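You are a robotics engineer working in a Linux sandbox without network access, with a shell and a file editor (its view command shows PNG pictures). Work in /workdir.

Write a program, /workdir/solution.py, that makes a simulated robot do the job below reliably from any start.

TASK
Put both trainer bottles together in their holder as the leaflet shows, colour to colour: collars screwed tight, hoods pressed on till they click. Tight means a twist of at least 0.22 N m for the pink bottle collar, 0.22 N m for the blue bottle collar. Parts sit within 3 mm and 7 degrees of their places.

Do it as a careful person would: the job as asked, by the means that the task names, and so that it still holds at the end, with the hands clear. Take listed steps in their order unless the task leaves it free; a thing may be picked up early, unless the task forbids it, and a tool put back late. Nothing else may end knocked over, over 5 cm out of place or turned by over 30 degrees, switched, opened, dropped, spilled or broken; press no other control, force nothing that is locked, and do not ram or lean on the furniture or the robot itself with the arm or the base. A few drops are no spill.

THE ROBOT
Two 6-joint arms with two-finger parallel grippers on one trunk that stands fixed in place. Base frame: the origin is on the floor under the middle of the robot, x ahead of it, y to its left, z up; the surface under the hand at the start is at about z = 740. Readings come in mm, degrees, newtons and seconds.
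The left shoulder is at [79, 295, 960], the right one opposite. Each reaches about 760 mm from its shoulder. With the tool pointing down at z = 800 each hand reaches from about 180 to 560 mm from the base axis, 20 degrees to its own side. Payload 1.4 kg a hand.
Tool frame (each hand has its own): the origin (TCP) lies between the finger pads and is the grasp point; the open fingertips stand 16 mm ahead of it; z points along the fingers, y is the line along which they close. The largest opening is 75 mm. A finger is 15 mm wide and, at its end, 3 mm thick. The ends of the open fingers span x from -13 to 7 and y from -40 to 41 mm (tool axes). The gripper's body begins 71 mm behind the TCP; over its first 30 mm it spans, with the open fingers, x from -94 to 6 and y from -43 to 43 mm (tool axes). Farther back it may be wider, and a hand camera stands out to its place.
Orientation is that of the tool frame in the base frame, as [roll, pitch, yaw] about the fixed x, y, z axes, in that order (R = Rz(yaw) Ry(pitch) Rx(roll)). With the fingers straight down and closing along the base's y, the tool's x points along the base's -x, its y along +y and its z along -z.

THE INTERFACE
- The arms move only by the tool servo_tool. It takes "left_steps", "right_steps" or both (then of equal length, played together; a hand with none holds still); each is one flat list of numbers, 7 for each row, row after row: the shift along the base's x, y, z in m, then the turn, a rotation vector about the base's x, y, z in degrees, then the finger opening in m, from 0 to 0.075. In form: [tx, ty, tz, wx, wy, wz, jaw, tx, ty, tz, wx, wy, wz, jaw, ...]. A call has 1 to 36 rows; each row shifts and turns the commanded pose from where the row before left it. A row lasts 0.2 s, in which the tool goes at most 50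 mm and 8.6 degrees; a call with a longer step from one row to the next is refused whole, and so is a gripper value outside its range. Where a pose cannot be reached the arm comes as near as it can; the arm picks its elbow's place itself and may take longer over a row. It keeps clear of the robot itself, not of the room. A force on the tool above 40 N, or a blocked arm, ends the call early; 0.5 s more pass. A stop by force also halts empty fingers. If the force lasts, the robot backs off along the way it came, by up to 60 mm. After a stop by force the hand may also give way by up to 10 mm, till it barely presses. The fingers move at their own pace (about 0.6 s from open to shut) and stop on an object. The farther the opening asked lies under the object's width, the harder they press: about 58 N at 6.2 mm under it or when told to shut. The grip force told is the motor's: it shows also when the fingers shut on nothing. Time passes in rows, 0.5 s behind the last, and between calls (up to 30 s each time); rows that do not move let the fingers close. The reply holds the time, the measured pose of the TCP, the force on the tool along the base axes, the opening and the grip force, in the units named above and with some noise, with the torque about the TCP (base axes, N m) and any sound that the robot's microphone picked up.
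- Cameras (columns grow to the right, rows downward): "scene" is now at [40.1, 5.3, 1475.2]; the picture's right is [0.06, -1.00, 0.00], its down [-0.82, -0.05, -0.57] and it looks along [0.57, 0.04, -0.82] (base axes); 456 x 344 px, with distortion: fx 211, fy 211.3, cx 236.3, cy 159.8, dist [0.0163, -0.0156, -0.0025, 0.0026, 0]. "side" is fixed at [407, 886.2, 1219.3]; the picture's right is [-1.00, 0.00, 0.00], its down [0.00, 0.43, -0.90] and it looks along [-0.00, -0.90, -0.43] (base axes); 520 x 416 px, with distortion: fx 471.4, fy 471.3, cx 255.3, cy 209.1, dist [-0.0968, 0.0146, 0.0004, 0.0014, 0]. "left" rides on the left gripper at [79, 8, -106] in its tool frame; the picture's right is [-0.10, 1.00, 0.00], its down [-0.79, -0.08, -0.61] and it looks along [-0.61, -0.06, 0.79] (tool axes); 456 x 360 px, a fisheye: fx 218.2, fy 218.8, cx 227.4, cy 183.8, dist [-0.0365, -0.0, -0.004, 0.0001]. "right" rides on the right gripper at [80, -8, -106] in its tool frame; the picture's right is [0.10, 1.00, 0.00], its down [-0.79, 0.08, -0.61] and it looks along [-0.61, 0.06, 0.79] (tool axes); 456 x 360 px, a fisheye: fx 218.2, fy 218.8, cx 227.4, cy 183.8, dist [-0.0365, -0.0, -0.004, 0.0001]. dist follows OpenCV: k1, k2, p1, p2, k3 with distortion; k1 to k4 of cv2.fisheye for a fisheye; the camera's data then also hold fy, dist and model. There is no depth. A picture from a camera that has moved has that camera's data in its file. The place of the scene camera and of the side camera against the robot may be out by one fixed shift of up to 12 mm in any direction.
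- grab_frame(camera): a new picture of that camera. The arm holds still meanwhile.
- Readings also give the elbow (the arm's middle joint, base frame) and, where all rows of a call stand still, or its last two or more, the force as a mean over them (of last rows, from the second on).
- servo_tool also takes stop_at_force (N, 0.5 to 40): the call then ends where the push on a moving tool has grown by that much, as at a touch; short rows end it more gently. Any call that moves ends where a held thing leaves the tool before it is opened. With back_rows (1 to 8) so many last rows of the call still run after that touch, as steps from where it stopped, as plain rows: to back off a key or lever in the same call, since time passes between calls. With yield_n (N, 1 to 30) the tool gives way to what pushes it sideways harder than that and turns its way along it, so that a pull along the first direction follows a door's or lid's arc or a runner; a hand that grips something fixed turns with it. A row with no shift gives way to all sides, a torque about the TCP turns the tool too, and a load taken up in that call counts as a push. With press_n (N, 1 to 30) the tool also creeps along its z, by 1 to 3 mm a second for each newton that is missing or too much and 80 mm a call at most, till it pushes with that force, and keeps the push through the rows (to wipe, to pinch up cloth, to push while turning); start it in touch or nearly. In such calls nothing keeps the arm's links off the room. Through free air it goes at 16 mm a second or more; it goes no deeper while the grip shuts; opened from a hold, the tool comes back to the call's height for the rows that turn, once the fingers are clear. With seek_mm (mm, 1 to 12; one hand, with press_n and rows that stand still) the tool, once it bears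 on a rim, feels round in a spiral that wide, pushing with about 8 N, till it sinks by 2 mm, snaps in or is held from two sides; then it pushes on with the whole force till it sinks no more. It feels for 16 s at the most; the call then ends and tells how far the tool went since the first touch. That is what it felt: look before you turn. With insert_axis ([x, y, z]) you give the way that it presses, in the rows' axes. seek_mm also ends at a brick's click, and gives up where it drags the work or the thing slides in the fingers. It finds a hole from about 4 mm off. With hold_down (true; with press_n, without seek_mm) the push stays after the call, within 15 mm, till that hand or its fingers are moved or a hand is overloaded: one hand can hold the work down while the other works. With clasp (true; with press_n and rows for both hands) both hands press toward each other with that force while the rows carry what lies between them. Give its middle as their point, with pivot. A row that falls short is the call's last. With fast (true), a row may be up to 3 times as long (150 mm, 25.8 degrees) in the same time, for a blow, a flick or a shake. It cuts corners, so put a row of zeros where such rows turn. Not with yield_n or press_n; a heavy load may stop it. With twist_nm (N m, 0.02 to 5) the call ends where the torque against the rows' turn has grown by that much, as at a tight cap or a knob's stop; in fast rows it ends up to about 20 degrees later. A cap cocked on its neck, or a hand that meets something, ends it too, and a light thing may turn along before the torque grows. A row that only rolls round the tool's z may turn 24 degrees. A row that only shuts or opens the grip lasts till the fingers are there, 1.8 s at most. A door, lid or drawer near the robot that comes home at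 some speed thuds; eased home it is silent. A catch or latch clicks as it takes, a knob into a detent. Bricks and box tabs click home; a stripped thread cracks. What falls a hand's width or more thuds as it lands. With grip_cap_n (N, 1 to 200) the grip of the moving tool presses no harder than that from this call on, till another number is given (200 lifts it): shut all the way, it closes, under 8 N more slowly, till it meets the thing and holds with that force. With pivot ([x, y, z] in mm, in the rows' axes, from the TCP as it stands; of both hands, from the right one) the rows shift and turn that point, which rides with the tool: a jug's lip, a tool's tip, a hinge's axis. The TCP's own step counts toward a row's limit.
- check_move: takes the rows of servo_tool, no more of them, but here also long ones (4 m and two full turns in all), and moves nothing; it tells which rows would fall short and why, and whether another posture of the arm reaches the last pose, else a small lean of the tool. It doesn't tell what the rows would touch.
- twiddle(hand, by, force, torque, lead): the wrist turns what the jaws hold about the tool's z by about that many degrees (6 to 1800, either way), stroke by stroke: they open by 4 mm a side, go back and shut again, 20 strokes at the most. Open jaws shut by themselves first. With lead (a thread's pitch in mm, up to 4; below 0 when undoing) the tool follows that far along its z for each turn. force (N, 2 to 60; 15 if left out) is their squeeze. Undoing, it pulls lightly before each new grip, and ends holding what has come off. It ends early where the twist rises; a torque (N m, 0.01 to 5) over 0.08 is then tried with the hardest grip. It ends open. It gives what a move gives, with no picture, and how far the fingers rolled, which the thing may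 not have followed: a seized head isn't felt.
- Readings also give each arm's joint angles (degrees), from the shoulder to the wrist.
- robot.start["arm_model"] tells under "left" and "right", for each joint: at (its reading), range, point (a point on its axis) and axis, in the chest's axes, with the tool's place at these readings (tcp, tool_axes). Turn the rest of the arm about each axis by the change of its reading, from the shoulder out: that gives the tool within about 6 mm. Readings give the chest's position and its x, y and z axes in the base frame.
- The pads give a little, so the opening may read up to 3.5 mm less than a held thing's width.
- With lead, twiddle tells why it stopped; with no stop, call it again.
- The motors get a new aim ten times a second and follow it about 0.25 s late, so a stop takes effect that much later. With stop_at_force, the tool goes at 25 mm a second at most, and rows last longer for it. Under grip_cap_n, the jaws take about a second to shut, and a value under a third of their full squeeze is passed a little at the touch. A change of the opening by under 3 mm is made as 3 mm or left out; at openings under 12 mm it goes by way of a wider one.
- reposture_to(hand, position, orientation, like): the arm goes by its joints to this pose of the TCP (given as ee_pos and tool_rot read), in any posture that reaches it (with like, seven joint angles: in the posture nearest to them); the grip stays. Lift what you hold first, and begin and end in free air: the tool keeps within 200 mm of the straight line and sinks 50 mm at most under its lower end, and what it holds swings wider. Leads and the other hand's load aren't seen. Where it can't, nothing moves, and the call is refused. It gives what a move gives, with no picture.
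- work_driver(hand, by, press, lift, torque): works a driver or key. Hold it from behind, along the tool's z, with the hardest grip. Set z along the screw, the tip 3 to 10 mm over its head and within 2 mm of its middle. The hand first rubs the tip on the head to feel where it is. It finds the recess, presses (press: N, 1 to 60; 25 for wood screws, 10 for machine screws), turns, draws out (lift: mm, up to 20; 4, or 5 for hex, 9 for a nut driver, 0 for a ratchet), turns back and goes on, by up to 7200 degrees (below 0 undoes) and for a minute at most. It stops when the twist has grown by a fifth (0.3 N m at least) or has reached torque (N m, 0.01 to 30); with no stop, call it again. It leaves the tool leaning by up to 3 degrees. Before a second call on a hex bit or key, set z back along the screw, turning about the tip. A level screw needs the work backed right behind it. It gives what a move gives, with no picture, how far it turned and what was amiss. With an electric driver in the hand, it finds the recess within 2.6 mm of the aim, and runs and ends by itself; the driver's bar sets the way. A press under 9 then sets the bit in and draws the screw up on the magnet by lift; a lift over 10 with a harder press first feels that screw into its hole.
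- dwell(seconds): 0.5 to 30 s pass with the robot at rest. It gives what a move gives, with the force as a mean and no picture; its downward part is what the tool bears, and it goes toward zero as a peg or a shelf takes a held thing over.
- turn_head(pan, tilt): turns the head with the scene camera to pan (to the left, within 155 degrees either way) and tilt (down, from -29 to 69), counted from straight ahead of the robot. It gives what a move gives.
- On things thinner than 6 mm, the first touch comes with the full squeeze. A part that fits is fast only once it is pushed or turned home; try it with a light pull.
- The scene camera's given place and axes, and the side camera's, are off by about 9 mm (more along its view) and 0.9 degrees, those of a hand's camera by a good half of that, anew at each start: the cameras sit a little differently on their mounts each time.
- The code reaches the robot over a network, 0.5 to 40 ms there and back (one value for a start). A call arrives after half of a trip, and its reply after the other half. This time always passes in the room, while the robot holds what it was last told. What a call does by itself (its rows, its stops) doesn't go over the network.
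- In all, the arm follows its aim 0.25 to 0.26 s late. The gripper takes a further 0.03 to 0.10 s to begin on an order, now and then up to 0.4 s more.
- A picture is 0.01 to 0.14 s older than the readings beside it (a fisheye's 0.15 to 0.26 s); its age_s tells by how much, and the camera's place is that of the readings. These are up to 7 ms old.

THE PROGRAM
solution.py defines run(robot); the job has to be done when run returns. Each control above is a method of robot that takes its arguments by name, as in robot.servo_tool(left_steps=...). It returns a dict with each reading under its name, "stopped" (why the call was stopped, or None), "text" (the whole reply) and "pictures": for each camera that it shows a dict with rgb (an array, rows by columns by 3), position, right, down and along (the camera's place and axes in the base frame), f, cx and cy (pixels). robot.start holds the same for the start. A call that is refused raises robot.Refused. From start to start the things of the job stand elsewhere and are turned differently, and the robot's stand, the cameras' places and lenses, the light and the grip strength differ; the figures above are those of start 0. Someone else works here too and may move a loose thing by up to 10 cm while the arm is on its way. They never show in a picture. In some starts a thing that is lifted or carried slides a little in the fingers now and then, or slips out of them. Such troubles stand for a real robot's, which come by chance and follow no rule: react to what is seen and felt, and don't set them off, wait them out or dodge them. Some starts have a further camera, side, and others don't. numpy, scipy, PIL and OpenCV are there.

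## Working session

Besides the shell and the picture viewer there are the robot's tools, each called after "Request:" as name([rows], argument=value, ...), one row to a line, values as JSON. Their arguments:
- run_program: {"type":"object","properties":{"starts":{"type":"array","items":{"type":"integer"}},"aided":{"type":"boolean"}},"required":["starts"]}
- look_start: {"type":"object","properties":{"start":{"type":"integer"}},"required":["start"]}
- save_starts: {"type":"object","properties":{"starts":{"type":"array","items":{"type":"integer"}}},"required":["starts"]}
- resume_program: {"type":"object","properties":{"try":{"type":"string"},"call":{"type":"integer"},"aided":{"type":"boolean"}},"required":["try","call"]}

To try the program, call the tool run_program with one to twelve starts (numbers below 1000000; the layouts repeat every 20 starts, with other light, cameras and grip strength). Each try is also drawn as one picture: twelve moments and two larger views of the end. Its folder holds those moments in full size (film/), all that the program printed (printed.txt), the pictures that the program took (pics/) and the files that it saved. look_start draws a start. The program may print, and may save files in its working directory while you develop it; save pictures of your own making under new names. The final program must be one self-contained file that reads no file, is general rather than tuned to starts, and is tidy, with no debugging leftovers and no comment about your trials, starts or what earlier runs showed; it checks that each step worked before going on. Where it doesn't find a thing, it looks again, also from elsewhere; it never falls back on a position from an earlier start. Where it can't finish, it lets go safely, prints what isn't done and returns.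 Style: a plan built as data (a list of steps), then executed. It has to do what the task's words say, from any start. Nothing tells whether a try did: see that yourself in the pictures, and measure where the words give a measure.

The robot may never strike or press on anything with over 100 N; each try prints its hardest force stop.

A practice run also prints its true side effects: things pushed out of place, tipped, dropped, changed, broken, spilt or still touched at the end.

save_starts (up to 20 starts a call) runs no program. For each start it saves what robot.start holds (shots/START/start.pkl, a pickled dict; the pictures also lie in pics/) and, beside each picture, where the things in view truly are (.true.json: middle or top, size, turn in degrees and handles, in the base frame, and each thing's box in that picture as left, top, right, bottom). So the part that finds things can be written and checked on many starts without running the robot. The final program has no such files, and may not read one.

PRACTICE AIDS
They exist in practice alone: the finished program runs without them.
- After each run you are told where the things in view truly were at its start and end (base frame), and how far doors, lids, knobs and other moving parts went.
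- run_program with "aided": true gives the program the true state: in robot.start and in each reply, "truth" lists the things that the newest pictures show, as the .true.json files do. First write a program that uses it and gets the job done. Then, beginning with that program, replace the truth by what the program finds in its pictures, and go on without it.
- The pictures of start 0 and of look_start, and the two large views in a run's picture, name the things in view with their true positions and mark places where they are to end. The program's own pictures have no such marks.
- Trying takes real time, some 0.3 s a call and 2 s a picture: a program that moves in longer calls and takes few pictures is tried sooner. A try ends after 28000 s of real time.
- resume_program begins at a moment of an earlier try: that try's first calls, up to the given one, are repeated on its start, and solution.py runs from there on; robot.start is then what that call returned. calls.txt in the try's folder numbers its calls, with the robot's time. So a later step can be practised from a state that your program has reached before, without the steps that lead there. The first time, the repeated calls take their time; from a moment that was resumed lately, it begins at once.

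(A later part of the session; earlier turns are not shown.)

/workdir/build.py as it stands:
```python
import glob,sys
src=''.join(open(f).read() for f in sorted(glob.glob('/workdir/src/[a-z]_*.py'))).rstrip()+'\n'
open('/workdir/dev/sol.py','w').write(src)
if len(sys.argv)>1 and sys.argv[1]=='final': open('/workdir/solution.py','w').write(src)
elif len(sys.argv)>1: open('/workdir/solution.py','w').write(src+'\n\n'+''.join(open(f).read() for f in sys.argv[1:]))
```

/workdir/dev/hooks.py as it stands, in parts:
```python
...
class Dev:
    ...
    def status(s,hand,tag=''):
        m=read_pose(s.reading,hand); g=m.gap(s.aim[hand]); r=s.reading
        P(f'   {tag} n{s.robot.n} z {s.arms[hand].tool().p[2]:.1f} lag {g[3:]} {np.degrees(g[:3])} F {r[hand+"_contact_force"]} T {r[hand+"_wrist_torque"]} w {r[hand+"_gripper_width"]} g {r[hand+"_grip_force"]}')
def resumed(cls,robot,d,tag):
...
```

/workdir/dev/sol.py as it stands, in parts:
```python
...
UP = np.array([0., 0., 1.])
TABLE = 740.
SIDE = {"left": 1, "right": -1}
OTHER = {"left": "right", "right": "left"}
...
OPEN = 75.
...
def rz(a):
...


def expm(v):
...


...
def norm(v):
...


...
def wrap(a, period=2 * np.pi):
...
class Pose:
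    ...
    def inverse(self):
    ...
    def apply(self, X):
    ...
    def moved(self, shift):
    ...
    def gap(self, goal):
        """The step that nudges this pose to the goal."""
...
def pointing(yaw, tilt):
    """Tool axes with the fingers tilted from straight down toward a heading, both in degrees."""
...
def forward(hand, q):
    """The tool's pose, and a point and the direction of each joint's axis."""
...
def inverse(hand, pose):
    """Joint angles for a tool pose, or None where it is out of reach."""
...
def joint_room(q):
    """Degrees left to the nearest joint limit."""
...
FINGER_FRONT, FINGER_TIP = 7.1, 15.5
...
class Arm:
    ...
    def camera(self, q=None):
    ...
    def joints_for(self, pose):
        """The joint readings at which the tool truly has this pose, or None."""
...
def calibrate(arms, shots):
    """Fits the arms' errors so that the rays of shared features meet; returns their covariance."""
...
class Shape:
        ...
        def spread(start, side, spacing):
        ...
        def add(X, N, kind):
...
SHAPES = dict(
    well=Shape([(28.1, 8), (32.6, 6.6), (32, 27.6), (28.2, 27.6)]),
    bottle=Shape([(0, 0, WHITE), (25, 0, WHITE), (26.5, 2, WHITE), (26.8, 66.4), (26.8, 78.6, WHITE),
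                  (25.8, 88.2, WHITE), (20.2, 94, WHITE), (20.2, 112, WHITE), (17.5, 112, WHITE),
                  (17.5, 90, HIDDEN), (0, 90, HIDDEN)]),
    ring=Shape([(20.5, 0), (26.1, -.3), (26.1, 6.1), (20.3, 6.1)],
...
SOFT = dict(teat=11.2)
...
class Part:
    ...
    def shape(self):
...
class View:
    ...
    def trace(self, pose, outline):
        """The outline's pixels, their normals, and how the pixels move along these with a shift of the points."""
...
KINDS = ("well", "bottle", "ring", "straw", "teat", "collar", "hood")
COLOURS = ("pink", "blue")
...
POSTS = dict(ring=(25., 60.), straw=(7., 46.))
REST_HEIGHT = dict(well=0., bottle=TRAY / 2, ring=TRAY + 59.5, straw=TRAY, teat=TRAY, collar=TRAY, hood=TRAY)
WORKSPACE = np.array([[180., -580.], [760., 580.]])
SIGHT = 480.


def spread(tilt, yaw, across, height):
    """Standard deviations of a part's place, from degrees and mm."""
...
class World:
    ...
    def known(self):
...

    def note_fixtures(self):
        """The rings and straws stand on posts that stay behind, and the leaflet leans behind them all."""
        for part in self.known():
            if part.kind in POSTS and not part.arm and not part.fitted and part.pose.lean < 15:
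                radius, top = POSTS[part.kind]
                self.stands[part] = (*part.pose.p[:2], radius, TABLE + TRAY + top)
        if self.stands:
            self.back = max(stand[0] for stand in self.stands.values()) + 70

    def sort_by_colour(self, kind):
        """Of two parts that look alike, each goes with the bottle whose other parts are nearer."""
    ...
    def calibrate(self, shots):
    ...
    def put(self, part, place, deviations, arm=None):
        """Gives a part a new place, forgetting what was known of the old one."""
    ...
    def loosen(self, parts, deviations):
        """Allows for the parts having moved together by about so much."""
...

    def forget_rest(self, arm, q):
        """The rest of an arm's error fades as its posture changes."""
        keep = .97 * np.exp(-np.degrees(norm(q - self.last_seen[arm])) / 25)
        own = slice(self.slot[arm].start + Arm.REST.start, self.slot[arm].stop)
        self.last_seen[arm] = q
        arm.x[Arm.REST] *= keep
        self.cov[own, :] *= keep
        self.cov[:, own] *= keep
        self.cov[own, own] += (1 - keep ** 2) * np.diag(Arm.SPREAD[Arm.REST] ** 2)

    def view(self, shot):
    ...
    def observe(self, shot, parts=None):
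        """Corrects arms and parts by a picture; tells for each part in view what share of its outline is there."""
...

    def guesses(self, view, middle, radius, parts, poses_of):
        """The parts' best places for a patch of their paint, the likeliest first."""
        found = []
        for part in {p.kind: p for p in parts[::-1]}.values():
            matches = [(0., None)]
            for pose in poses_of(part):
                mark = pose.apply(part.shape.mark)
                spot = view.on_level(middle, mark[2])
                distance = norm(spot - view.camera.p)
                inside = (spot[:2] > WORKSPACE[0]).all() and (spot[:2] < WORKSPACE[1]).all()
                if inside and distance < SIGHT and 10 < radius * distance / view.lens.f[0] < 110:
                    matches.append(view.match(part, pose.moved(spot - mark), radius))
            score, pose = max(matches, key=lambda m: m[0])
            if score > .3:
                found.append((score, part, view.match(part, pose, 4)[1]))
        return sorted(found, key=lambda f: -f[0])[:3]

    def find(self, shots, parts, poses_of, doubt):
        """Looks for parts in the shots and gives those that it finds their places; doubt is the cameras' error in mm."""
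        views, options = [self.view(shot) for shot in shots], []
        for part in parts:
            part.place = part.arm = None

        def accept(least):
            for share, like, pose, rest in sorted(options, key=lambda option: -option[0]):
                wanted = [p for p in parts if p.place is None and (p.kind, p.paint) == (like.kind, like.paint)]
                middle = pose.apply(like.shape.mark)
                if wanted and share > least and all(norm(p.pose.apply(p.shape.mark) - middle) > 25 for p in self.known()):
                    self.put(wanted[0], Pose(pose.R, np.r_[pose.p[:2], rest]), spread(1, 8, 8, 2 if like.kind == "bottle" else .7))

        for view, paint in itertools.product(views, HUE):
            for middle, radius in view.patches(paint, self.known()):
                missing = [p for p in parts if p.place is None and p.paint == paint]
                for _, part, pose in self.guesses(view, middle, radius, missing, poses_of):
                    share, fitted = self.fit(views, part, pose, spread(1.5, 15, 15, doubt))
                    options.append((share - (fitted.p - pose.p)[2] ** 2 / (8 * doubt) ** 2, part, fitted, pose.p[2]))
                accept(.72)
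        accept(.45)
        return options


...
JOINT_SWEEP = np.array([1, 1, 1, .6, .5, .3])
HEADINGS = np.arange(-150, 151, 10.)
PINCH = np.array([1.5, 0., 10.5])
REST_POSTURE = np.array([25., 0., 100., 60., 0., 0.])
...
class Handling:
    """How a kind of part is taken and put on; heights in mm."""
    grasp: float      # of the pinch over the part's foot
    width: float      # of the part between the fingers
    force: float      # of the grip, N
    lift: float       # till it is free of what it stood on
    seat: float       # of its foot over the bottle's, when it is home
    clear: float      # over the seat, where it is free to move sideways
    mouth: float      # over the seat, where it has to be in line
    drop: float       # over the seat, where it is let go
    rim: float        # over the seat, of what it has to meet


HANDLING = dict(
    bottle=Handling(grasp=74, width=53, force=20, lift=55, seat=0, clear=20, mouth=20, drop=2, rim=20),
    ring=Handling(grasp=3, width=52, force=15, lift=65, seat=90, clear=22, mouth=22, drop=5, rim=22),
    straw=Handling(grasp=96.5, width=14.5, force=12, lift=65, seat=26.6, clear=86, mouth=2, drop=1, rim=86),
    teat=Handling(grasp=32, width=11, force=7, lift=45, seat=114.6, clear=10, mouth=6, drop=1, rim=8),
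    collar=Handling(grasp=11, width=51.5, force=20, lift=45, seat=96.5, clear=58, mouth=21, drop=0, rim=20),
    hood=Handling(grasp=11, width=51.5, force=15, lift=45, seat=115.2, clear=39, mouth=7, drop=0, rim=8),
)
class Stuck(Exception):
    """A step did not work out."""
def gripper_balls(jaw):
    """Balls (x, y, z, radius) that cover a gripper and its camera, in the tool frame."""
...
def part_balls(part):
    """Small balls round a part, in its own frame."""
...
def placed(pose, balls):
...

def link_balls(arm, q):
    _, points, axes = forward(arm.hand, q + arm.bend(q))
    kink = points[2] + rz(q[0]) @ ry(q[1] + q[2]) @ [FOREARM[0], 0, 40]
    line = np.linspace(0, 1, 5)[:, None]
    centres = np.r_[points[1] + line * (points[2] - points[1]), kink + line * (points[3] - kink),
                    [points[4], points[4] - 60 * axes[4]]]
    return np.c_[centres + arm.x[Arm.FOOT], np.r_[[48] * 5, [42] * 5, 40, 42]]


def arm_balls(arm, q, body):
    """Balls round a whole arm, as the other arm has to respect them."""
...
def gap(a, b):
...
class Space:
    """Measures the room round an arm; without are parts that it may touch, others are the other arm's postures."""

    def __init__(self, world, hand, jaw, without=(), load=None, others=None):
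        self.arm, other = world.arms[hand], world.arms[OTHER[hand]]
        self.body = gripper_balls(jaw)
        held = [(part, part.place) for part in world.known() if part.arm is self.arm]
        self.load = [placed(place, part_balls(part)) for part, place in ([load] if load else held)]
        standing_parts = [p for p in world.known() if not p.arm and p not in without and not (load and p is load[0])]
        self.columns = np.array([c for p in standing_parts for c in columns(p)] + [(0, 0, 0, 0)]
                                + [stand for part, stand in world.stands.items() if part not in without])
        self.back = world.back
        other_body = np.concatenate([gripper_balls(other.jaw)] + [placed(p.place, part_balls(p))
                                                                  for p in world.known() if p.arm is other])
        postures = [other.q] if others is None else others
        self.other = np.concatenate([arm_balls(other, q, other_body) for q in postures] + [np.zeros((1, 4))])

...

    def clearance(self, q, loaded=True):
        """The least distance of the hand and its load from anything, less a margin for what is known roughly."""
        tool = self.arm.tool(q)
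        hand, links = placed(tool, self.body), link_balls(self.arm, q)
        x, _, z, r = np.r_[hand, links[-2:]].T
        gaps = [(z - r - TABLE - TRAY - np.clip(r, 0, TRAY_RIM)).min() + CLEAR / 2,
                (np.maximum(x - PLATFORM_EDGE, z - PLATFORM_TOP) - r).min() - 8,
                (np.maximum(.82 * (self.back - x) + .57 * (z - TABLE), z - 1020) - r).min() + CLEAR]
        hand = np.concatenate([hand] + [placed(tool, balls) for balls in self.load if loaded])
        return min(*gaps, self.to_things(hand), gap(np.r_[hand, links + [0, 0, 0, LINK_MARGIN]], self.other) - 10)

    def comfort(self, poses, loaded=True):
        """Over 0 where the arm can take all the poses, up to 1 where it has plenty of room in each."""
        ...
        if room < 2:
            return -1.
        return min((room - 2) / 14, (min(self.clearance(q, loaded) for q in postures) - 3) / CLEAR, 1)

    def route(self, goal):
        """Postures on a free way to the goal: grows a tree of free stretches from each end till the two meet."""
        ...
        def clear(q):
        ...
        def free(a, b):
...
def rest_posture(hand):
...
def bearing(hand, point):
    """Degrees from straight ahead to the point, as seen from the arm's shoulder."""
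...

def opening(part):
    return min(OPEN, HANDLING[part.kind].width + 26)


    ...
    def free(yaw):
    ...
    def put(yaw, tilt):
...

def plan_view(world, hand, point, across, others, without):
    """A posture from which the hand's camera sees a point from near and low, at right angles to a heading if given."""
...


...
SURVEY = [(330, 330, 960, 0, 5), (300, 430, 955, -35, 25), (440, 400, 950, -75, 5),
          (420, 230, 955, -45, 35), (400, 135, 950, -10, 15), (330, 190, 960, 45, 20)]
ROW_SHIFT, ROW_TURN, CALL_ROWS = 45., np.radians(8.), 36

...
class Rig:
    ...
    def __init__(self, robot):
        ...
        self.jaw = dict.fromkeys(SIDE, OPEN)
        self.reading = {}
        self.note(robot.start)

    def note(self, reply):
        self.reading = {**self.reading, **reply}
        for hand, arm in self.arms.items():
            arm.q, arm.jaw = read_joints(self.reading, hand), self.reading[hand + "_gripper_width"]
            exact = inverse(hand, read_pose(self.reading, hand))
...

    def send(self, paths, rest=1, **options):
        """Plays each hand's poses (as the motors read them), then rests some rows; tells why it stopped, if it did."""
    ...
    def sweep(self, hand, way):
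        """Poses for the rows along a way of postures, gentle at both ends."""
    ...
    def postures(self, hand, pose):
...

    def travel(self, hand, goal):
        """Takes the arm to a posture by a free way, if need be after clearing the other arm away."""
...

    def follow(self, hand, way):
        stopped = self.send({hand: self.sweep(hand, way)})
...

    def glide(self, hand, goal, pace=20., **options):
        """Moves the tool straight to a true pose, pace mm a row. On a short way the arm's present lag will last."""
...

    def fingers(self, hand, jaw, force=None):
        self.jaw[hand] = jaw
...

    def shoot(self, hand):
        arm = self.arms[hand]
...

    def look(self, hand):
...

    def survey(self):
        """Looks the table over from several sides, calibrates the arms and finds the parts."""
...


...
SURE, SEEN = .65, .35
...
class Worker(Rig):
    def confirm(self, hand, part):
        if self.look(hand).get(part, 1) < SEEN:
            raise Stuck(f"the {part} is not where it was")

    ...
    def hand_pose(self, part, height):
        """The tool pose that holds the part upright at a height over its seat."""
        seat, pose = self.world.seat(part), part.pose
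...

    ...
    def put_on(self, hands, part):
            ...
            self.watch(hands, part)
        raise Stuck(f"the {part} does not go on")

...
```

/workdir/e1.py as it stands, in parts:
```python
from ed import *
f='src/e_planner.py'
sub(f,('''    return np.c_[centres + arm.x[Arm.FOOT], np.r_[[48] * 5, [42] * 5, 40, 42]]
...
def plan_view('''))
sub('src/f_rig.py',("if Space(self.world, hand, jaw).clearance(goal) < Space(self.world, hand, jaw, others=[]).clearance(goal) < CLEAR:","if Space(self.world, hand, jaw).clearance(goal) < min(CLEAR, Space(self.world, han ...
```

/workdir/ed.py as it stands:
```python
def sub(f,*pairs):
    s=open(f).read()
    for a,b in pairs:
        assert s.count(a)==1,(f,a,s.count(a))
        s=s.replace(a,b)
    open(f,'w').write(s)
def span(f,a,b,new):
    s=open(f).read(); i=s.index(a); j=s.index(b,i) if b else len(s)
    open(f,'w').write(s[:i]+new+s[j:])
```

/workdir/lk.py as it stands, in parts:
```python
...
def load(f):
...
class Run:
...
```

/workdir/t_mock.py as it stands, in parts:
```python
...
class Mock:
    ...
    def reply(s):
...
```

```bash
cd /workdir; cp -r src /tmp/src_008; cat > e2.py <<'E'
from ed import *
f='src/e_planner.py'
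span(f,'def opening(part):','def plan_view(','''def heading(tool):
    """Degrees from straight ahead to the side of a tool that is away from its camera."""
    return np.degrees(np.arctan2(-tool.R[0, 1], tool.R[1, 1]))


def upright(point, degrees=0.):
    return Pose(rz(np.radians(degrees)), point)


def levelled(pose):
    return Pose(rz(pose.yaw), pose.p) if pose.lean < 15 else pose


def opening(part):
    return min(OPEN, HANDLING[part.kind].width + (15 if part.fitted else 26))


def grip_on(kind, yaw, tilt):
    """The tool's pose in the frame of a part that it grips."""
    R = pointing(yaw, tilt)
    return Pose(R, UP * HANDLING[kind].grasp - R @ PINCH)


def push_on(kind, tilt):
    """The tool's pose in the frame of a part whose top its shut fingers touch."""
    R = pointing(0, tilt)
    return Pose(R, UP * SHAPES[kind].top - R @ [FINGER_FRONT, 0, FINGER_TIP])


def ease(space, tool, rises):
    """How well a pose of the tool, and those above it, suit the arm."""
    turn = abs(wrap(heading(tool) - bearing(space.arm.hand, tool.p), 360))
    comfort = space.comfort([tool.moved(UP * rise) for rise in rises]) if turn < 125 else -1
    return np.sqrt(comfort) - (turn / 200) ** 2 if comfort > .07 else -np.inf


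@dataclass
class Way:
    """How a hand works at a seat: its pose in the part's frame, the part's turn, and how much farther that can go."""
    merit: float
    hand: str
    grip: Pose
    spin: float
    stroke: float

    def tool(self, foot, turned=0.):
        return upright(foot, self.spin - turned) @ self.grip


def plan_put(world, hand, part, grip):
    """The best way to have a part at its seat with a given grip; a collar needs room for a stroke."""
    how, seat = HANDLING[part.kind], world.seat(part)
    below = [p for p in world.stack(part.colour) if p.kind != "ring" or part.kind == "collar"]
    space = Space(world, hand, min(OPEN, how.width + 15), without=[part, *below], others=[], loaded=False)
    spins = bearing(hand, seat.p) - heading(grip) + np.arange(120, -121, -10.)
    if part.kind == "ring":
        spins = np.degrees(seat.yaw) + np.array([0, 180])
    merits = [ease(space, upright(seat.p, spin) @ grip, (0, 25, how.clear + 20)) for spin in spins]
    ways = []
    for k, (merit, spin) in enumerate(zip(merits, spins)):
        stroke = 10 * len(list(itertools.takewhile(np.isfinite, merits[k + 1:k + 16]))) * (part.kind == "collar")
        if part.kind == "collar":
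            merit = merit / 2 + stroke / 110 if stroke >= 30 else -np.inf
        ways.append(Way(merit, hand, grip, spin, stroke))
    return max(ways, key=lambda way: way.merit)


def plan_work(world, part, grips):
    """The best way for either hand to work on a part at its seat; of equal ones, that with the earlier grip."""
    ways = [(plan_put(world, hand, part, grip), k) for k, grip in enumerate(grips) for hand in SIDE]
    way, _ = max(ways, key=lambda option: option[0].merit - .04 * option[1])
    if way.merit == -np.inf:
        raise Stuck(f"no way to get at the {part}")
    return way


def lift_of(world, part):
    """How far a part has to rise to be free."""
    how = HANDLING[part.kind]
    return 10 + (max(how.lift, how.clear + 10) if norm((part.pose.p - world.seat(part).p)[:2]) < 20 else how.lift)


def plan_take(world, part):
    """The hand and the grip that suit both the part's place and its seat best."""
    start, options = levelled(part.pose), []
    below = [p for p in world.known() if p.fitted and norm((p.pose.p - start.p)[:2]) < 20]
    rises = (0, 25, lift_of(world, part))
    for hand in sorted(SIDE, key=lambda hand: -SIDE[hand] * start.p[1]):
        space = Space(world, hand, opening(part), without=[part, *below], others=[])
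        for tilt in TILTS:
            liking = -(abs(tilt - (0 if part.kind == "collar" else 15)) / 60) ** 1.5
            if part.kind == "ring":
                choices = [([side + skewed], (skewed / 100) ** 2) for side in (90, -90) for skewed in range(-50, 51, 10)]
            else:
                choices = [(range(-180, 180, 10), 0)]
            for yaws, cost in choices:
                merit, yaw = max((ease(space, start @ grip_on(part.kind, yaw, tilt), rises), yaw) for yaw in yaws)
                if merit > -np.inf:
                    grip = grip_on(part.kind, yaw, tilt)
                    options.append((merit + liking - cost + plan_put(world, hand, part, grip).merit, hand, grip))
        merit, hand, grip = max(options, key=lambda option: option[0], default=(-np.inf, None, None))
        if merit > 1.2 + .8 * (part.kind == "collar"):
            break
    if merit == -np.inf:
        raise Stuck(f"no way to carry the {part}")
    return hand, grip


def plan_tightening(world, collar):
    """The ways for one hand to hold the bottle, with a handle between its fingers, and the other to turn the collar."""
    feet, options = (world.parts[collar.colour, "bottle"].pose.p, world.seat(collar).p), []
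    body = gripper_balls(62)

    def reachable(space, foot, grip, way_in):
        found = {}
        for spin in range(175, -180, -5):
            tool = upright(foot, spin) @ grip
            comfort = space.comfort([tool, tool.moved(way_in(tool))])
            if comfort > 0:
                found[spin] = comfort, arm_balls(space.arm, space.arm.joints_for(tool), body)
        return found

    for hands in OTHER.items():
        holding, turning = (Space(world, hand, 68, without=world.stack(collar.colour), others=[]) for hand in hands)
        grips = [grip_on("collar", 0, tilt) for tilt in (0, 15, 30, 40, 48, 55, 62)]
        strokes = [(grip, reachable(turning, feet[1], grip, lambda tool: 40 * UP)) for grip in grips]
        for tilt, lower in SIDE_GRIPS:
            hold = grip_on("bottle", 0, tilt).moved(-lower * UP)
            holds = reachable(holding, feet[0], hold, lambda tool: -SIDE_APPROACH * tool.R[:, 2])
            for (spin, (comfort, held)), (grip, turned) in itertools.product(holds.items(), strokes):
                merits = {k: min(comfort, other, (gap(held, balls) - 6) / 20) for k, (other, balls) in turned.items()}
                for first in merits:
                    merit = min(merits.get(first - k, 0) for k in range(0, SHORT_STROKE + 1, 5))
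                    if merit > 0:
                        options.append((Way(merit, hands[0], hold, spin, 0), Way(merit, hands[1], grip, first, SHORT_STROKE)))
    if not options:
        raise Stuck(f"no room for both hands at the {collar}")
    return max(options, key=lambda ways: ways[0].merit)


''')
sub(f,('HEADINGS = np.arange(-150, 151, 10.)\n','TILTS = (0, 10, 20, 30, 38, 46, 54, 62, 70)\nSIDE_GRIPS = ((-50, 18), (-56, 14), (-62, 8), (-68, 2))\nSIDE_APPROACH, SHORT_STROKE = 50., 20\n'),
('''without=(), load=None, others=None):''','''without=(), others=None, loaded=True):'''),
('''        held = [(part, part.place) for part in world.known() if part.arm is self.arm]
        self.load = [placed(place, part_balls(part)) for part, place in ([load] if load else held)]
        standing_parts = [p for p in world.known() if not p.arm and p not in without and not (load and p is load[0])]
''','''        self.body = np.concatenate([self.body] + load_balls(world, self.arm) * loaded)
        standing_parts = [p for p in world.known() if not p.arm and p not in without]
'''),
('''        self.body = gripper_balls(jaw)
        self.body = np.concatenate([self.body] + load_balls(world, self.arm) * loaded)
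''','''        self.body = gripper_balls(jaw)
        self.load = load_balls(world, self.arm) if loaded else []
'''),
('''np.concatenate([gripper_balls(other.jaw)] + [placed(p.place, part_balls(p))
                                                                  for p in world.known() if p.arm is other])''','np.concatenate([gripper_balls(other.jaw)] + load_balls(world, other))'),
('def clearance(self, q, loaded=True):','def clearance(self, q):'),('for balls in self.load if loaded]','for balls in self.load]'),
('def comfort(self, poses, loaded=True):','def comfort(self, poses):'),('self.clearance(q, loaded) for','self.clearance(q) for'),
('def link_balls(arm, q):','''def load_balls(world, arm):
    return [placed(part.place, part_balls(part)) for part in world.known() if part.arm is arm]


def link_balls(arm, q):'''),
('collar=Handling(grasp=11,','collar=Handling(grasp=13,'),('straw=Handling(grasp=96.5,','straw=Handling(grasp=97,'),('teat=Handling(grasp=32,','teat=Handling(grasp=33,'),
('seat=114.6','seat=114.2'),('seat=96.5, clear=58','seat=96.2, clear=58'))

f='src/d_world.py'
sub(f,('''    def note_fixtures(self):''','''    def stack(self, colour):
        """The parts that have been fitted in a well, from the bottom up."""
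        return [self.parts[colour, kind] for kind in KINDS if self.parts[colour, kind].fitted]

    def note_fixtures(self):'''),
("if part.kind in POSTS and not part.arm and not part.fitted and part.pose.lean < 15:",
 "if part.kind in POSTS and not part.arm and part.pose.lean < 15 and part.pose.p[2] < TABLE + REST_HEIGHT[part.kind] + 8:"),
('''    def forget_rest(self''','''    def unsettle(self):
        """Allows for the holder having slid on the table, and the bottles in their wells."""
        stacks = [[p for p in self.stack(colour) if not p.arm] for colour in COLOURS]
        self.loosen([self.parts[colour, "well"] for colour in COLOURS] + stacks[0] + stacks[1], spread(0, 0, .8, 0))
        for stack in stacks:
            self.loosen(stack, spread(0, 0, .6, .1))

    def forget_rest(self'''),
('''    def guesses(self''','''    def refit(self, shots, part, guesses, deviations):
        """Gives a part the pose that fits best of those near the guesses; tells whether one did."""
        views = [self.view(shot) for shot in shots]
        share, pose = max((self.fit(views, part, guess, deviations) for guess in guesses), key=lambda fit: fit[0])
        if share > SEEN:
            self.put(part, part.arm.tool().inverse() @ pose if part.arm else pose, deviations / 3, part.arm)
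        return share > SEEN

    def guesses(self'''),
('''        accept(.45)
        return options
''','''        accept(SEEN)

    def missing(self, shots, parts):
        """Those of the parts that the shots should show and don't."""
        seen = [self.observe(shot) for shot in shots]
        return [p for p in parts if p.place is None or max((s[p] for s in seen if p in s), default=1) < SURE]

    def recheck(self, shots):
        """Finds the parts that are no longer where they were; what stands in the holder goes with it."""
        loose = [p for p in self.parts.values() if not p.arm and not p.fitted]
        for part in loose:
            self.loosen([part], spread(1, 4, 4, .5))
        gone = self.missing(shots, loose)
        self.find(shots, gone, standing, 4)
        if any(self.parts[colour, "well"].place is None for colour in COLOURS):
            return
        for colour in COLOURS:
            for part in self.stack(colour) if self.parts[colour, "well"] in gone else ():
                seat = self.seat(part).p
                self.put(part, Pose(part.pose.R, np.r_[seat[:2], part.pose.p[2]]), spread(1, 10, 2, 1))
        gone = self.missing(shots, [p for colour in COLOURS for p in self.stack(colour)[-1:] if p.kind != "ring"])
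        for part in gone:
            part.fitted = False
        self.find(shots, gone, standing, 4)
        self.note_fixtures()
'''),
('SIGHT = 480.\n','SIGHT = 480.\nSURE, SEEN = .6, .45\n'))

f='src/f_rig.py'
span(f,'    def travel(self','    def follow(self','''    def withdraw(self, hand):
        """Takes a hand that is close to its work back the way it came."""
        if hand in self.way_out:
            self.glide(hand, self.way_out.pop(hand), pace=15)

    def travel(self, hand, goal):
        """Takes the arm to a posture by a free way, if need be after clearing the other arm away."""
        self.withdraw(hand)
        jaw, other = max(self.arms[hand].jaw, self.jaw[hand]), OTHER[hand]
        try:
            space = Space(self.world, hand, jaw)
            if space.clearance(goal) < min(5, Space(self.world, hand, jaw, others=[]).clearance(goal)):
                raise Stuck("the other arm is in the way")
            way = space.route(goal)
        except Stuck:
            self.withdraw(other)
            self.follow(other, Space(self.world, other, OPEN).route(rest_posture(other)))
            way = Space(self.world, hand, jaw).route(goal)
        if norm(goal - way[0]) > .02:
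            self.follow(hand, way)

''')
span(f,'    def fingers(self','    def shoot(','''    def trace(self, hand, path, **options):
        """Moves the tool through true poses, one a row."""
        return self.send({hand: [forward(hand, self.postures(hand, pose))[0] for pose in path]}, **options)

    def fingers(self, hand, jaw, force=None):
        self.jaw[hand] = jaw
        if self.send({hand: []}, rest=3, **({"grip_cap_n": force} if force else {})):
            self.send({hand: []}, rest=3)

''')
span(f,'    def survey(self',None,'''    def tour(self, shift):
        """Pictures of the table from several sides, each hand over its own half."""
        shots = []
        for x, y, z, yaw, tilt in SURVEY:
            goals = {}
            for hand, side in SIDE.items():
                place = (np.array([x, y, z + 100 * bool(load_balls(self.world, self.arms[hand]))]) + shift) * [1, side, 1]
                goal = inverse(hand, Pose(pointing(side * yaw, tilt), place))
                goals[hand] = goal if joint_room(goal) > 0 else self.arms[hand].q
            for hand in goals if self.world.known() and not shots else ():
                self.travel(hand, goals[hand])
            self.send({hand: self.sweep(hand, [self.arms[hand].q, goal]) for hand, goal in goals.items()})
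            shots += [self.shoot(hand) for hand in SIDE]
        return shots

    def survey(self):
        """Looks the table over, calibrates the arms and finds the parts."""
        world, shots = self.world, self.tour(np.zeros(3))
        world.calibrate(shots)
        world.find(shots, list(world.parts.values()), standing, 8)
        for shot in shots:
            world.observe(shot)
        for kind in ("straw", "teat"):
            world.sort_by_colour(kind)
        world.note_fixtures()

    def search(self):
        """Looks the table over again, each time from other places."""
        self.world.recheck(self.tour(next(self.shifts)))
''')
sub(f,('''        self.reading = {}
''','''        self.reading, self.way_out, self.heard = {}, {}, ""
        self.shifts = itertools.cycle(np.array(SEARCH_SHIFTS))
'''),
('''        self.reading = {**self.reading, **reply}
''','''        self.reading = {**self.reading, **reply}
        self.heard += str(reply.get("heard") or "")
'''),
('ROW_SHIFT, ROW_TURN','SEARCH_SHIFTS = [(10., 0., 10.), (70., 20., 15.), (-30., 50., 10.)]\nROW_SHIFT, ROW_TURN'))
E
python3 e2.py
cat > src/g_skills.py <<'E'
# ---------------------------------------------------------------- the job

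IN_GRIP = np.r_[np.radians([1., 2., 1.5]), 1.3, .6, 1.3]
PITCH, TWIST, TWIST_GRIP, HOLD_GRIP = 3., .36, 30, 25
MOST_PUSH = 33.


class Worker(Rig):
    """The steps of the job and the moves that they are made of."""

    def watch(self, hands, part):
        """The best support for a part in the hands' pictures; full if they can't show it."""
        return max((seen[part] for seen in map(self.look, hands) if part in seen), default=1.)

    def offset(self, part):
        return part.pose.p - self.world.seat(part).p

    def squeezing(self, hand, width):
        return abs(self.arms[hand].jaw - width) < 5 and self.reading[hand + "_grip_force"] > 2

    def post(self, way, part):
        """Sets the other hand where its camera sees the seat and it is out of the way."""
        world, how, seat = self.world, HANDLING[part.kind], self.world.seat(part).p
        tools = [way.tool(seat + UP * (how.clear + 20))] + [way.tool(seat, k) for k in np.linspace(0, way.stroke, 6)]
        visits = [self.postures(way.hand, tool) for tool in tools] + [self.arms[way.hand].q]
        stack, hand = [world.parts[part.colour, "well"], *world.stack(part.colour)], OTHER[way.hand]
        post = plan_view(world, hand, seat + UP * how.rim, heading(way.tool(seat, way.stroke / 2)), visits, stack)
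        self.withdraw(hand)
        self.jaw[hand] = OPEN
        self.travel(hand, rest_posture(hand) if post is None else post)

    def approach(self, hand, part, grip, way_in):
        """Brings the tool to a pose in a part's frame, by sight, from the end of the way in."""
        arm = self.arms[hand]

        def goal(share):
            return (levelled(part.pose) @ grip).moved(share * way_in)

        turn = wrap(heading(goal(0)) - bearing(hand, part.pose.p), 360) - wrap(heading(arm.tool()) - bearing(hand, part.pose.p), 360)
        swung = [arm.tool().turned(rz(np.radians(k)), part.pose.p) for k in np.linspace(0, turn, int(abs(turn) / 7.7) + 2)[1:]]
        if hand in self.way_out and norm(swung[-1].gap(goal(0)) * np.repeat([80, 1], 3)) < 8:
            self.trace(hand, swung)
        else:
            self.withdraw(hand)
            self.travel(hand, self.postures(hand, goal(1)))
            self.world.loosen([part], spread(0, 2, 2, 0) * (not part.fitted))
            if self.watch([hand], part) < SEEN:
                raise Stuck(f"the {part} is not where it was")
            self.way_out[hand] = goal(1)
            self.glide(hand, goal(.55))
            self.look(hand)
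            self.glide(hand, goal(0), pace=10)
        self.way_out[hand] = goal(1)
        self.look(hand)
        for _ in range(3):
            if norm((arm.tool().p - goal(0).p) * [1, 1, 1.3]) > 1.3:
                self.glide(hand, goal(0))

    def shut(self, hand, part, force):
        """Shuts the fingers on a part, higher up if they meet something wider."""
        width = HANDLING[part.kind].width
        for _ in range(3):
            if part.kind in SOFT:
                self.fingers(hand, width + 5, 200)
                self.fingers(hand, width - 3)
            else:
                self.fingers(hand, 0, force)
            if self.squeezing(hand, width):
                return
            wider = self.arms[hand].jaw > width
            self.fingers(hand, opening(part))
            if not wider:
                break
            self.glide(hand, self.arms[hand].tool().moved(2 * UP))
        raise Stuck(f"the fingers did not get the {part}")

    def grasp(self, hand, part, grip, rise, force):
        """Gets a part between the fingers; from then on it goes with the hand."""
        arm = self.arms[hand]
        self.jaw[hand] = opening(part)
        self.approach(hand, part, grip, rise * UP)
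        self.shut(hand, part, force)
        place = arm.tool().inverse() @ part.pose
        place.p -= (place.apply(UP * HANDLING[part.kind].grasp)[1]) * np.array([0, 1, 0])
        self.world.put(part, place, IN_GRIP, arm)

    def release(self, part, pose, deviations):
        hand = part.arm.hand
        self.fingers(hand, min(OPEN, part.arm.jaw + 15))
        self.world.put(part, pose, deviations)

    def holding(self, part):
        """Tells by the fingers and by sight whether a part is still in the hand, and how it sits there."""
        hand, how = part.arm.hand, HANDLING[part.kind]
        if not self.squeezing(hand, how.width):
            return False
        self.world.loosen([part], IN_GRIP)
        if self.watch([hand], part) > SURE:
            return True
        tool = part.arm.tool()
        guesses = [part.pose.turned(expm(tool.R[:, 1] * np.radians(swing)), tool.apply(PINCH)).moved(-slid * UP)
                   for swing in (0, -12, 12, -25, 25) for slid in (0, 5, 10)]
        return self.world.refit([self.shoot(hand)], part, guesses, spread(5, 5, 4, 4))

    def check_hold(self, part):
        if not self.holding(part):
            raise Stuck(f"the {part} has left the hand")

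    def hand_pose(self, part, height):
        """The tool pose that holds the part upright at a height over its seat."""
        seat, pose = self.world.seat(part), part.pose
        yaw = pose.yaw + (wrap(seat.yaw - pose.yaw, np.pi) if part.kind == "ring" else 0)
        return Pose(rz(yaw), seat.p + UP * height) @ part.place.inverse()

    def bring(self, part, height):
        """Moves a held part to a height over its seat and looks at it from both hands."""
        hand = part.arm.hand
        self.glide(hand, self.hand_pose(part, height), pace=10)
        if self.watch([hand, OTHER[hand]], part) < SURE:
            self.check_hold(part)

    def take(self, part):
        hand, grip = plan_take(self.world, part)
        self.withdraw(hand)
        self.grasp(hand, part, grip, lift_of(self.world, part), HANDLING[part.kind].force)
        self.withdraw(hand)
        self.check_hold(part)

    def carry(self, part):
        """Takes a held part to above its seat and makes sure that the seat is there."""
        world, hand = self.world, part.arm.hand
        way = plan_put(world, hand, part, part.place.inverse())
        if way.merit == -np.inf:
            self.put_back(part)
            raise Stuck(f"no way to the seat of the {part} with this grip")
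        self.post(way, part)
        world.unsettle()
        host = [world.parts[part.colour, "well"], *world.stack(part.colour)][-1]
        seen = [self.look(OTHER[hand])]
        self.travel(hand, self.postures(hand, way.tool(world.seat(part).p + UP * (HANDLING[part.kind].clear + 20))))
        self.check_hold(part)
        seen.append(self.look(hand))
        if max((s[host] for s in seen if host in s), default=1) < SEEN:
            raise Stuck(f"the {host} is not where it was")
        return way

    def put_on(self, part):
        """Lines a held part up over its seat and lowers it till it is home or bears on something."""
        how, hand = HANDLING[part.kind], part.arm.hand
        self.way_out[hand] = self.hand_pose(part, how.clear + 20)
        if how.clear > how.mouth + 10:
            for _ in range(3):
                self.bring(part, how.clear + 5)
                if norm(self.offset(part)[:2]) < 2.5:
                    break
        self.bring(part, how.mouth + 12)
        for _ in range(4):
            for _ in range(4):
                self.bring(part, how.mouth + 4)
                if norm(self.offset(part)[:2]) < .8 and part.pose.lean < 1.5:
                    break
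            self.glide(hand, self.hand_pose(part, how.drop), pace=5, stop_at_force=6, rest=2)
            self.world.loosen([part], IN_GRIP)
            self.world.unsettle()
            self.watch(SIDE, part)
            if self.offset(part)[2] < how.rest:
                return
        raise Stuck(f"the {part} does not go on")

    def put_back(self, part):
        """Sets a held part down where it was taken from."""
        hand, above = part.arm.hand, self.taken_from[part].moved(UP * (HANDLING[part.kind].lift + 10))
        self.travel(hand, self.postures(hand, above @ part.place.inverse()))
        self.way_out[hand] = self.arms[hand].tool()
        self.glide(hand, self.taken_from[part] @ part.place.inverse(), pace=5, stop_at_force=6, rest=2)
        self.release(part, part.pose, spread(3, 3, 2, 2))

    def fit(self, part):
        """Step: puts a part on its seat; a collar is started on its thread."""
        if not part.arm:
            self.taken_from[part] = levelled(part.pose)
            self.take(part)
        way = self.carry(part)
        self.put_on(part)
        part.fitted, hand, seat = True, way.hand, self.world.seat(part).p
        if part.kind == "collar":
            return self.twist(part, way.stroke)
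        self.release(part, Pose(part.pose.R, np.r_[part.pose.p[:2], seat[2]]), spread(3, 3, 1.5, 2))
        self.way_out[hand] = self.arms[hand].tool().moved(UP * (part.shape.top - HANDLING[part.kind].grasp + 25))
        self.withdraw(hand)
        support, offset = self.watch(SIDE, part), self.offset(part)
        if support < SEEN or norm(offset[:2]) > 2.6 or offset[2] > 3.5 or part.pose.lean > 6:
            part.fitted = False
            raise Stuck(f"the {part} does not sit right")

    def spiral(self, collar, degrees, pace):
        """The tool's poses for turning a held collar clockwise, with a light push."""
        start, axis = self.hand_pose(collar, self.offset(collar)[2] - 2.5), self.world.seat(collar).p
        return [start.turned(rz(-np.radians(k)), axis).moved(-UP * np.clip(PITCH * k / 360, 0, max(self.offset(collar)[2], 0)))
                for k in np.linspace(0, degrees, int(abs(degrees) / pace) + 2)]

    def let_collar_go(self, collar):
        seat = self.world.seat(collar).p
        self.release(collar, upright(seat + UP * max(self.offset(collar)[2], 0)), spread(.5, 0, .5, 1.2))
        self.world.unsettle()

    def twist(self, collar, degrees):
        self.trace(collar.arm.hand, self.spiral(collar, degrees, 7.7), twist_nm=.3)
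        self.let_collar_go(collar)

    def grasp_collar(self, collar, way, turned=0.):
        grip = levelled(collar.pose).inverse() @ way.tool(collar.pose.p, turned)
        self.grasp(way.hand, collar, grip, 45, TWIST_GRIP)

    def wrench(self, collar):
        """The way to turn a collar in long strokes, with the other hand looking on."""
        way = plan_work(self.world, collar, [grip_on("collar", 0, tilt) for tilt in TILTS])
        self.post(way, collar)
        return way

    def handles(self, colour, expected_turn=0.):
        """The direction of a ring's handles in degrees, by sight."""
        world, ring = self.world, self.world.parts[colour, "ring"]
        world.put(ring, upright(world.seat(ring).p, np.degrees(ring.pose.yaw) - expected_turn), spread(1, 4, .8, .7))
        shots = [self.shoot(hand) for hand in SIDE]
        guesses = [upright(ring.pose.p, np.degrees(ring.pose.yaw) + k) for k in range(0, 180, 12)]
        if not world.refit(shots, ring, guesses, spread(1, 9, 1.5, 1.5)):
            raise Stuck(f"the handles of the {ring} don't show")
        for shot in shots:
            world.observe(shot)
        return np.degrees(ring.pose.yaw)

    def screw_down(self, collar):
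        """Step: screws a collar down till the bottle turns along with it."""
        way, before = self.wrench(collar), self.handles(collar.colour)
        for _ in range(int(1400 / way.stroke)):
            self.grasp_collar(collar, way)
            self.twist(collar, way.stroke)
            after = self.handles(collar.colour)
            if (before - after + 5) % 180 > 5 + max(way.stroke / 5, 12) and self.offset(collar)[2] < 2:
                return
            before = after
        raise Stuck(f"the {collar} does not go down its thread")

    def turn_bottle(self, collar, direction, tolerance, tight):
        """Turns a bottle by its collar till the handles point a given way; backward only if the collar is tight."""
        way, turn = None, 0.
        for _ in range(9):
            error = wrap(self.handles(collar.colour, turn) - direction(), 180)
            if abs(error) < tolerance:
                return
            way = way or self.wrench(collar)
            turn = np.clip(error if tight else error % 180, -way.stroke, way.stroke)
            self.grasp_collar(collar, way, (way.stroke - turn) / 2)
            self.twist(collar, turn)
        raise Stuck(f"the {collar.colour} bottle does not turn as it should")

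    def torque(self, hand, axis):
        """The twist on a hand about an upright line, N m."""
        lever = (self.arms[hand].tool().p - axis) / 1000
        return self.reading[hand + "_wrist_torque"][2] + np.cross(lever, self.reading[hand + "_contact_force"])[2]

    def tighten(self, collar):
        """Step: one hand holds the bottle while the other one tightens its collar."""
        world, bottle = self.world, self.world.parts[collar.colour, "bottle"]
        hold, way = plan_tightening(world, collar)
        self.turn_bottle(collar, lambda: hold.spin, 10, False)
        for hand in SIDE:
            self.withdraw(hand)
            self.jaw[hand] = opening(collar)
        self.travel(way.hand, self.postures(way.hand, way.tool(collar.pose.p + 45 * UP)))
        tool = hold.tool(bottle.pose.p)
        self.approach(hold.hand, bottle, levelled(bottle.pose).inverse() @ tool, -SIDE_APPROACH * tool.R[:, 2])
        self.shut(hold.hand, bottle, HOLD_GRIP)
        world.unsettle()
        for _ in range(8):
            self.grasp_collar(collar, way)
            tight = self.wring(collar, way)
            self.let_collar_go(collar)
            if tight:
                self.fingers(hold.hand, opening(bottle))
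                self.withdraw(way.hand)
                return self.withdraw(hold.hand)
        raise Stuck(f"the {collar} does not get tight")

    def wring(self, collar, way):
        """Turns a held collar on in small steps; tells whether the twist has reached its mark."""
        axis = self.world.seat(collar).p
        for tool in self.spiral(collar, way.stroke, 2):
            self.trace(way.hand, [tool], rest=3)
            if self.torque(way.hand, axis) > TWIST:
                return True
        return False

    def align(self, ring):
        """Step: turns a bottle till its handles lie along the holder."""
        collar = self.world.parts[ring.colour, "collar"]
        self.turn_bottle(collar, lambda: np.degrees(self.world.seat(ring).yaw), 2.5, True)

    def click(self, hood):
        """Step: pushes on a hood's top with shut fingers till it clicks."""
        way = plan_work(self.world, hood, [push_on("hood", tilt) for tilt in TILTS[1:]])
        hand, grip = way.hand, levelled(hood.pose).inverse() @ way.tool(hood.pose.p + 3 * UP)
        self.withdraw(hand)
        self.jaw[hand], self.heard = 0., ""
        self.approach(hand, hood, grip, 30 * UP)
        for _ in range(12):
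            push = self.reading[hand + "_contact_force"][2]
            if "snap" in self.heard and push > 15 or push > MOST_PUSH:
                break
            self.send({hand: [self.aim[hand].moved(-UP * np.clip((MOST_PUSH + 3 - push) / 6, 1, 3))]}, rest=2)
        self.withdraw(hand)
        self.world.loosen([hood], spread(1, 0, .5, 2))
        if self.watch(SIDE, hood) < SEEN or "snap" not in self.heard:
            raise Stuck(f"the {hood} has not clicked")

    def recover(self):
        """After a mishap: keeps what is safely in a hand, lets go of the rest, and looks where things are."""
        for part in self.world.known():
            if part.arm and part.fitted:
                self.let_collar_go(part)
            elif part.arm and not self.holding(part):
                self.fingers(part.arm.hand, OPEN)
                part.place = part.arm = None
        for hand, arm in self.arms.items():
            if not load_balls(self.world, arm) and self.jaw[hand] == 0 and arm.jaw > 5:
                self.fingers(hand, min(OPEN, arm.jaw + 15))
        for hand in SIDE:
            self.withdraw(hand)
        self.search()

    def finish(self):
        """Sets down whatever is still in a hand and takes both hands clear."""
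        for part in self.world.known():
            if part.arm:
                self.put_back(part)
        for hand in SIDE:
            self.withdraw(hand)
        for hand in SIDE:
            self.travel(hand, rest_posture(hand))


PLAN = ([("fit", colour, kind) for kind in ("bottle", "ring", "straw", "teat") for colour in COLOURS]
        + [(action, colour, kind) for colour in COLOURS
           for action, kind in (("fit", "collar"), ("screw_down", "collar"), ("tighten", "collar"), ("align", "ring"))]
        + [(action, colour, "hood") for colour in COLOURS for action in ("fit", "click")])
TRIES = 5


def execute(worker, plan, done):
    """Works through the plan. A step that fails is tried again, and so is one whose part has come off."""
    parts, failures = worker.world.parts, dict.fromkeys(plan, 0)
    while len(done) < len(plan) and max(failures.values()) < TRIES:
        step = action, colour, kind = next(step for step in plan if step not in done)
        try:
            if failures[step]:
                worker.recover()
                done -= {other for other in done if not parts[other[1:]].fitted}
                if step != next(other for other in plan if other not in done):
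                    continue
            for part in (parts[colour, kind], parts["pink", "well"], parts["blue", "well"]):
                if part.place is None:
                    raise Stuck(f"the {part} has not been found")
            getattr(worker, action)(parts[colour, kind])
            done.add(step)
        except (Stuck, worker.robot.Refused) as trouble:
            failures[step] += 1
            print(f"{action} {colour} {kind}: {trouble}")


def run(robot):
    worker, done = Worker(robot), set()
    worker.survey()
    execute(worker, PLAN, done)
    try:
        worker.finish()
    except (Stuck, robot.Refused) as trouble:
        print(f"The hands are not clear: {trouble}")
    left = [" ".join(step).replace("_", " ") for step in PLAN if step not in done]
    print("Not done: " + ", ".join(left) if left else "Both bottles are put together.")
E
python3 - <<'E'
from ed import *
f='src/e_planner.py'
sub(f,('    rim: float        # over the seat, of what it has to meet\n','    rest: float       # over the seat, the most at which it counts as on\n    rim: float        # over the seat, of what it has to meet\n'),
('drop=2, rim=20','drop=2, rest=8, rim=20'),('drop=5, rim=22','drop=5, rest=12, rim=22'),('drop=1, rim=86','drop=1, rest=4, rim=86'),('drop=1, rim=8)','drop=1, rest=4, rim=8)'),('drop=0, rim=20','drop=0, rest=11, rim=20'),('drop=0, rim=8','drop=0, rest=4.5, rim=8'))
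sub('src/f_rig.py',('self.reading, self.way_out, self.heard = {}, {}, ""','self.reading, self.way_out, self.taken_from, self.heard = {}, {}, {}, ""'))
E
python3 build.py; python3 -m pyflakes dev/sol.py 2>&1 | head; grep -h -E "TEXT|snap" runs/008_start44/out.txt | head -5; python3 - <<'E'
from lk import *
r=Run('/workdir/runs/008_start44')
print([(n,c[3]['heard']) for n,c in r.calls.items() if c[3].get('heard')])
E
```

```text
python3.13: No module named pyflakes
[(593, 'snap'), (645, 'snap')]
```

```bash
cd /workdir/src; ls -la . dev; wc -l *.py; cat build.py
```

```text
.:
total 112
drwxr-xr-x 2 agent agent  4096 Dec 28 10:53 .
drwxr-xr-x 9 agent agent  4096 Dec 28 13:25 ..
-rw-r--r-- 1 agent agent  5260 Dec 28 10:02 a_geometry.py
-rw-r--r-- 1 agent agent 12755 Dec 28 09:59 b_arm.py
-rw-r--r-- 1 agent agent 15903 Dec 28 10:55 c_shapes.py
-rw-r--r-- 1 agent agent 13537 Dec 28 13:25 d_world.py
-rw-r--r-- 1 agent agent 17250 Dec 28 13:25 e_planner.py
-rw-r--r-- 1 agent agent  7614 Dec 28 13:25 f_rig.py
-rw-r--r-- 1 agent agent 18255 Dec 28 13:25 g_skills.py
  180 a_geometry.py
  242 b_arm.py
  301 c_shapes.py
  253 d_world.py
  354 e_planner.py
  154 f_rig.py
  380 g_skills.py
 1864 totalls: cannot access 'dev': No such file or directory
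cat: build.py: No such file or directory
```

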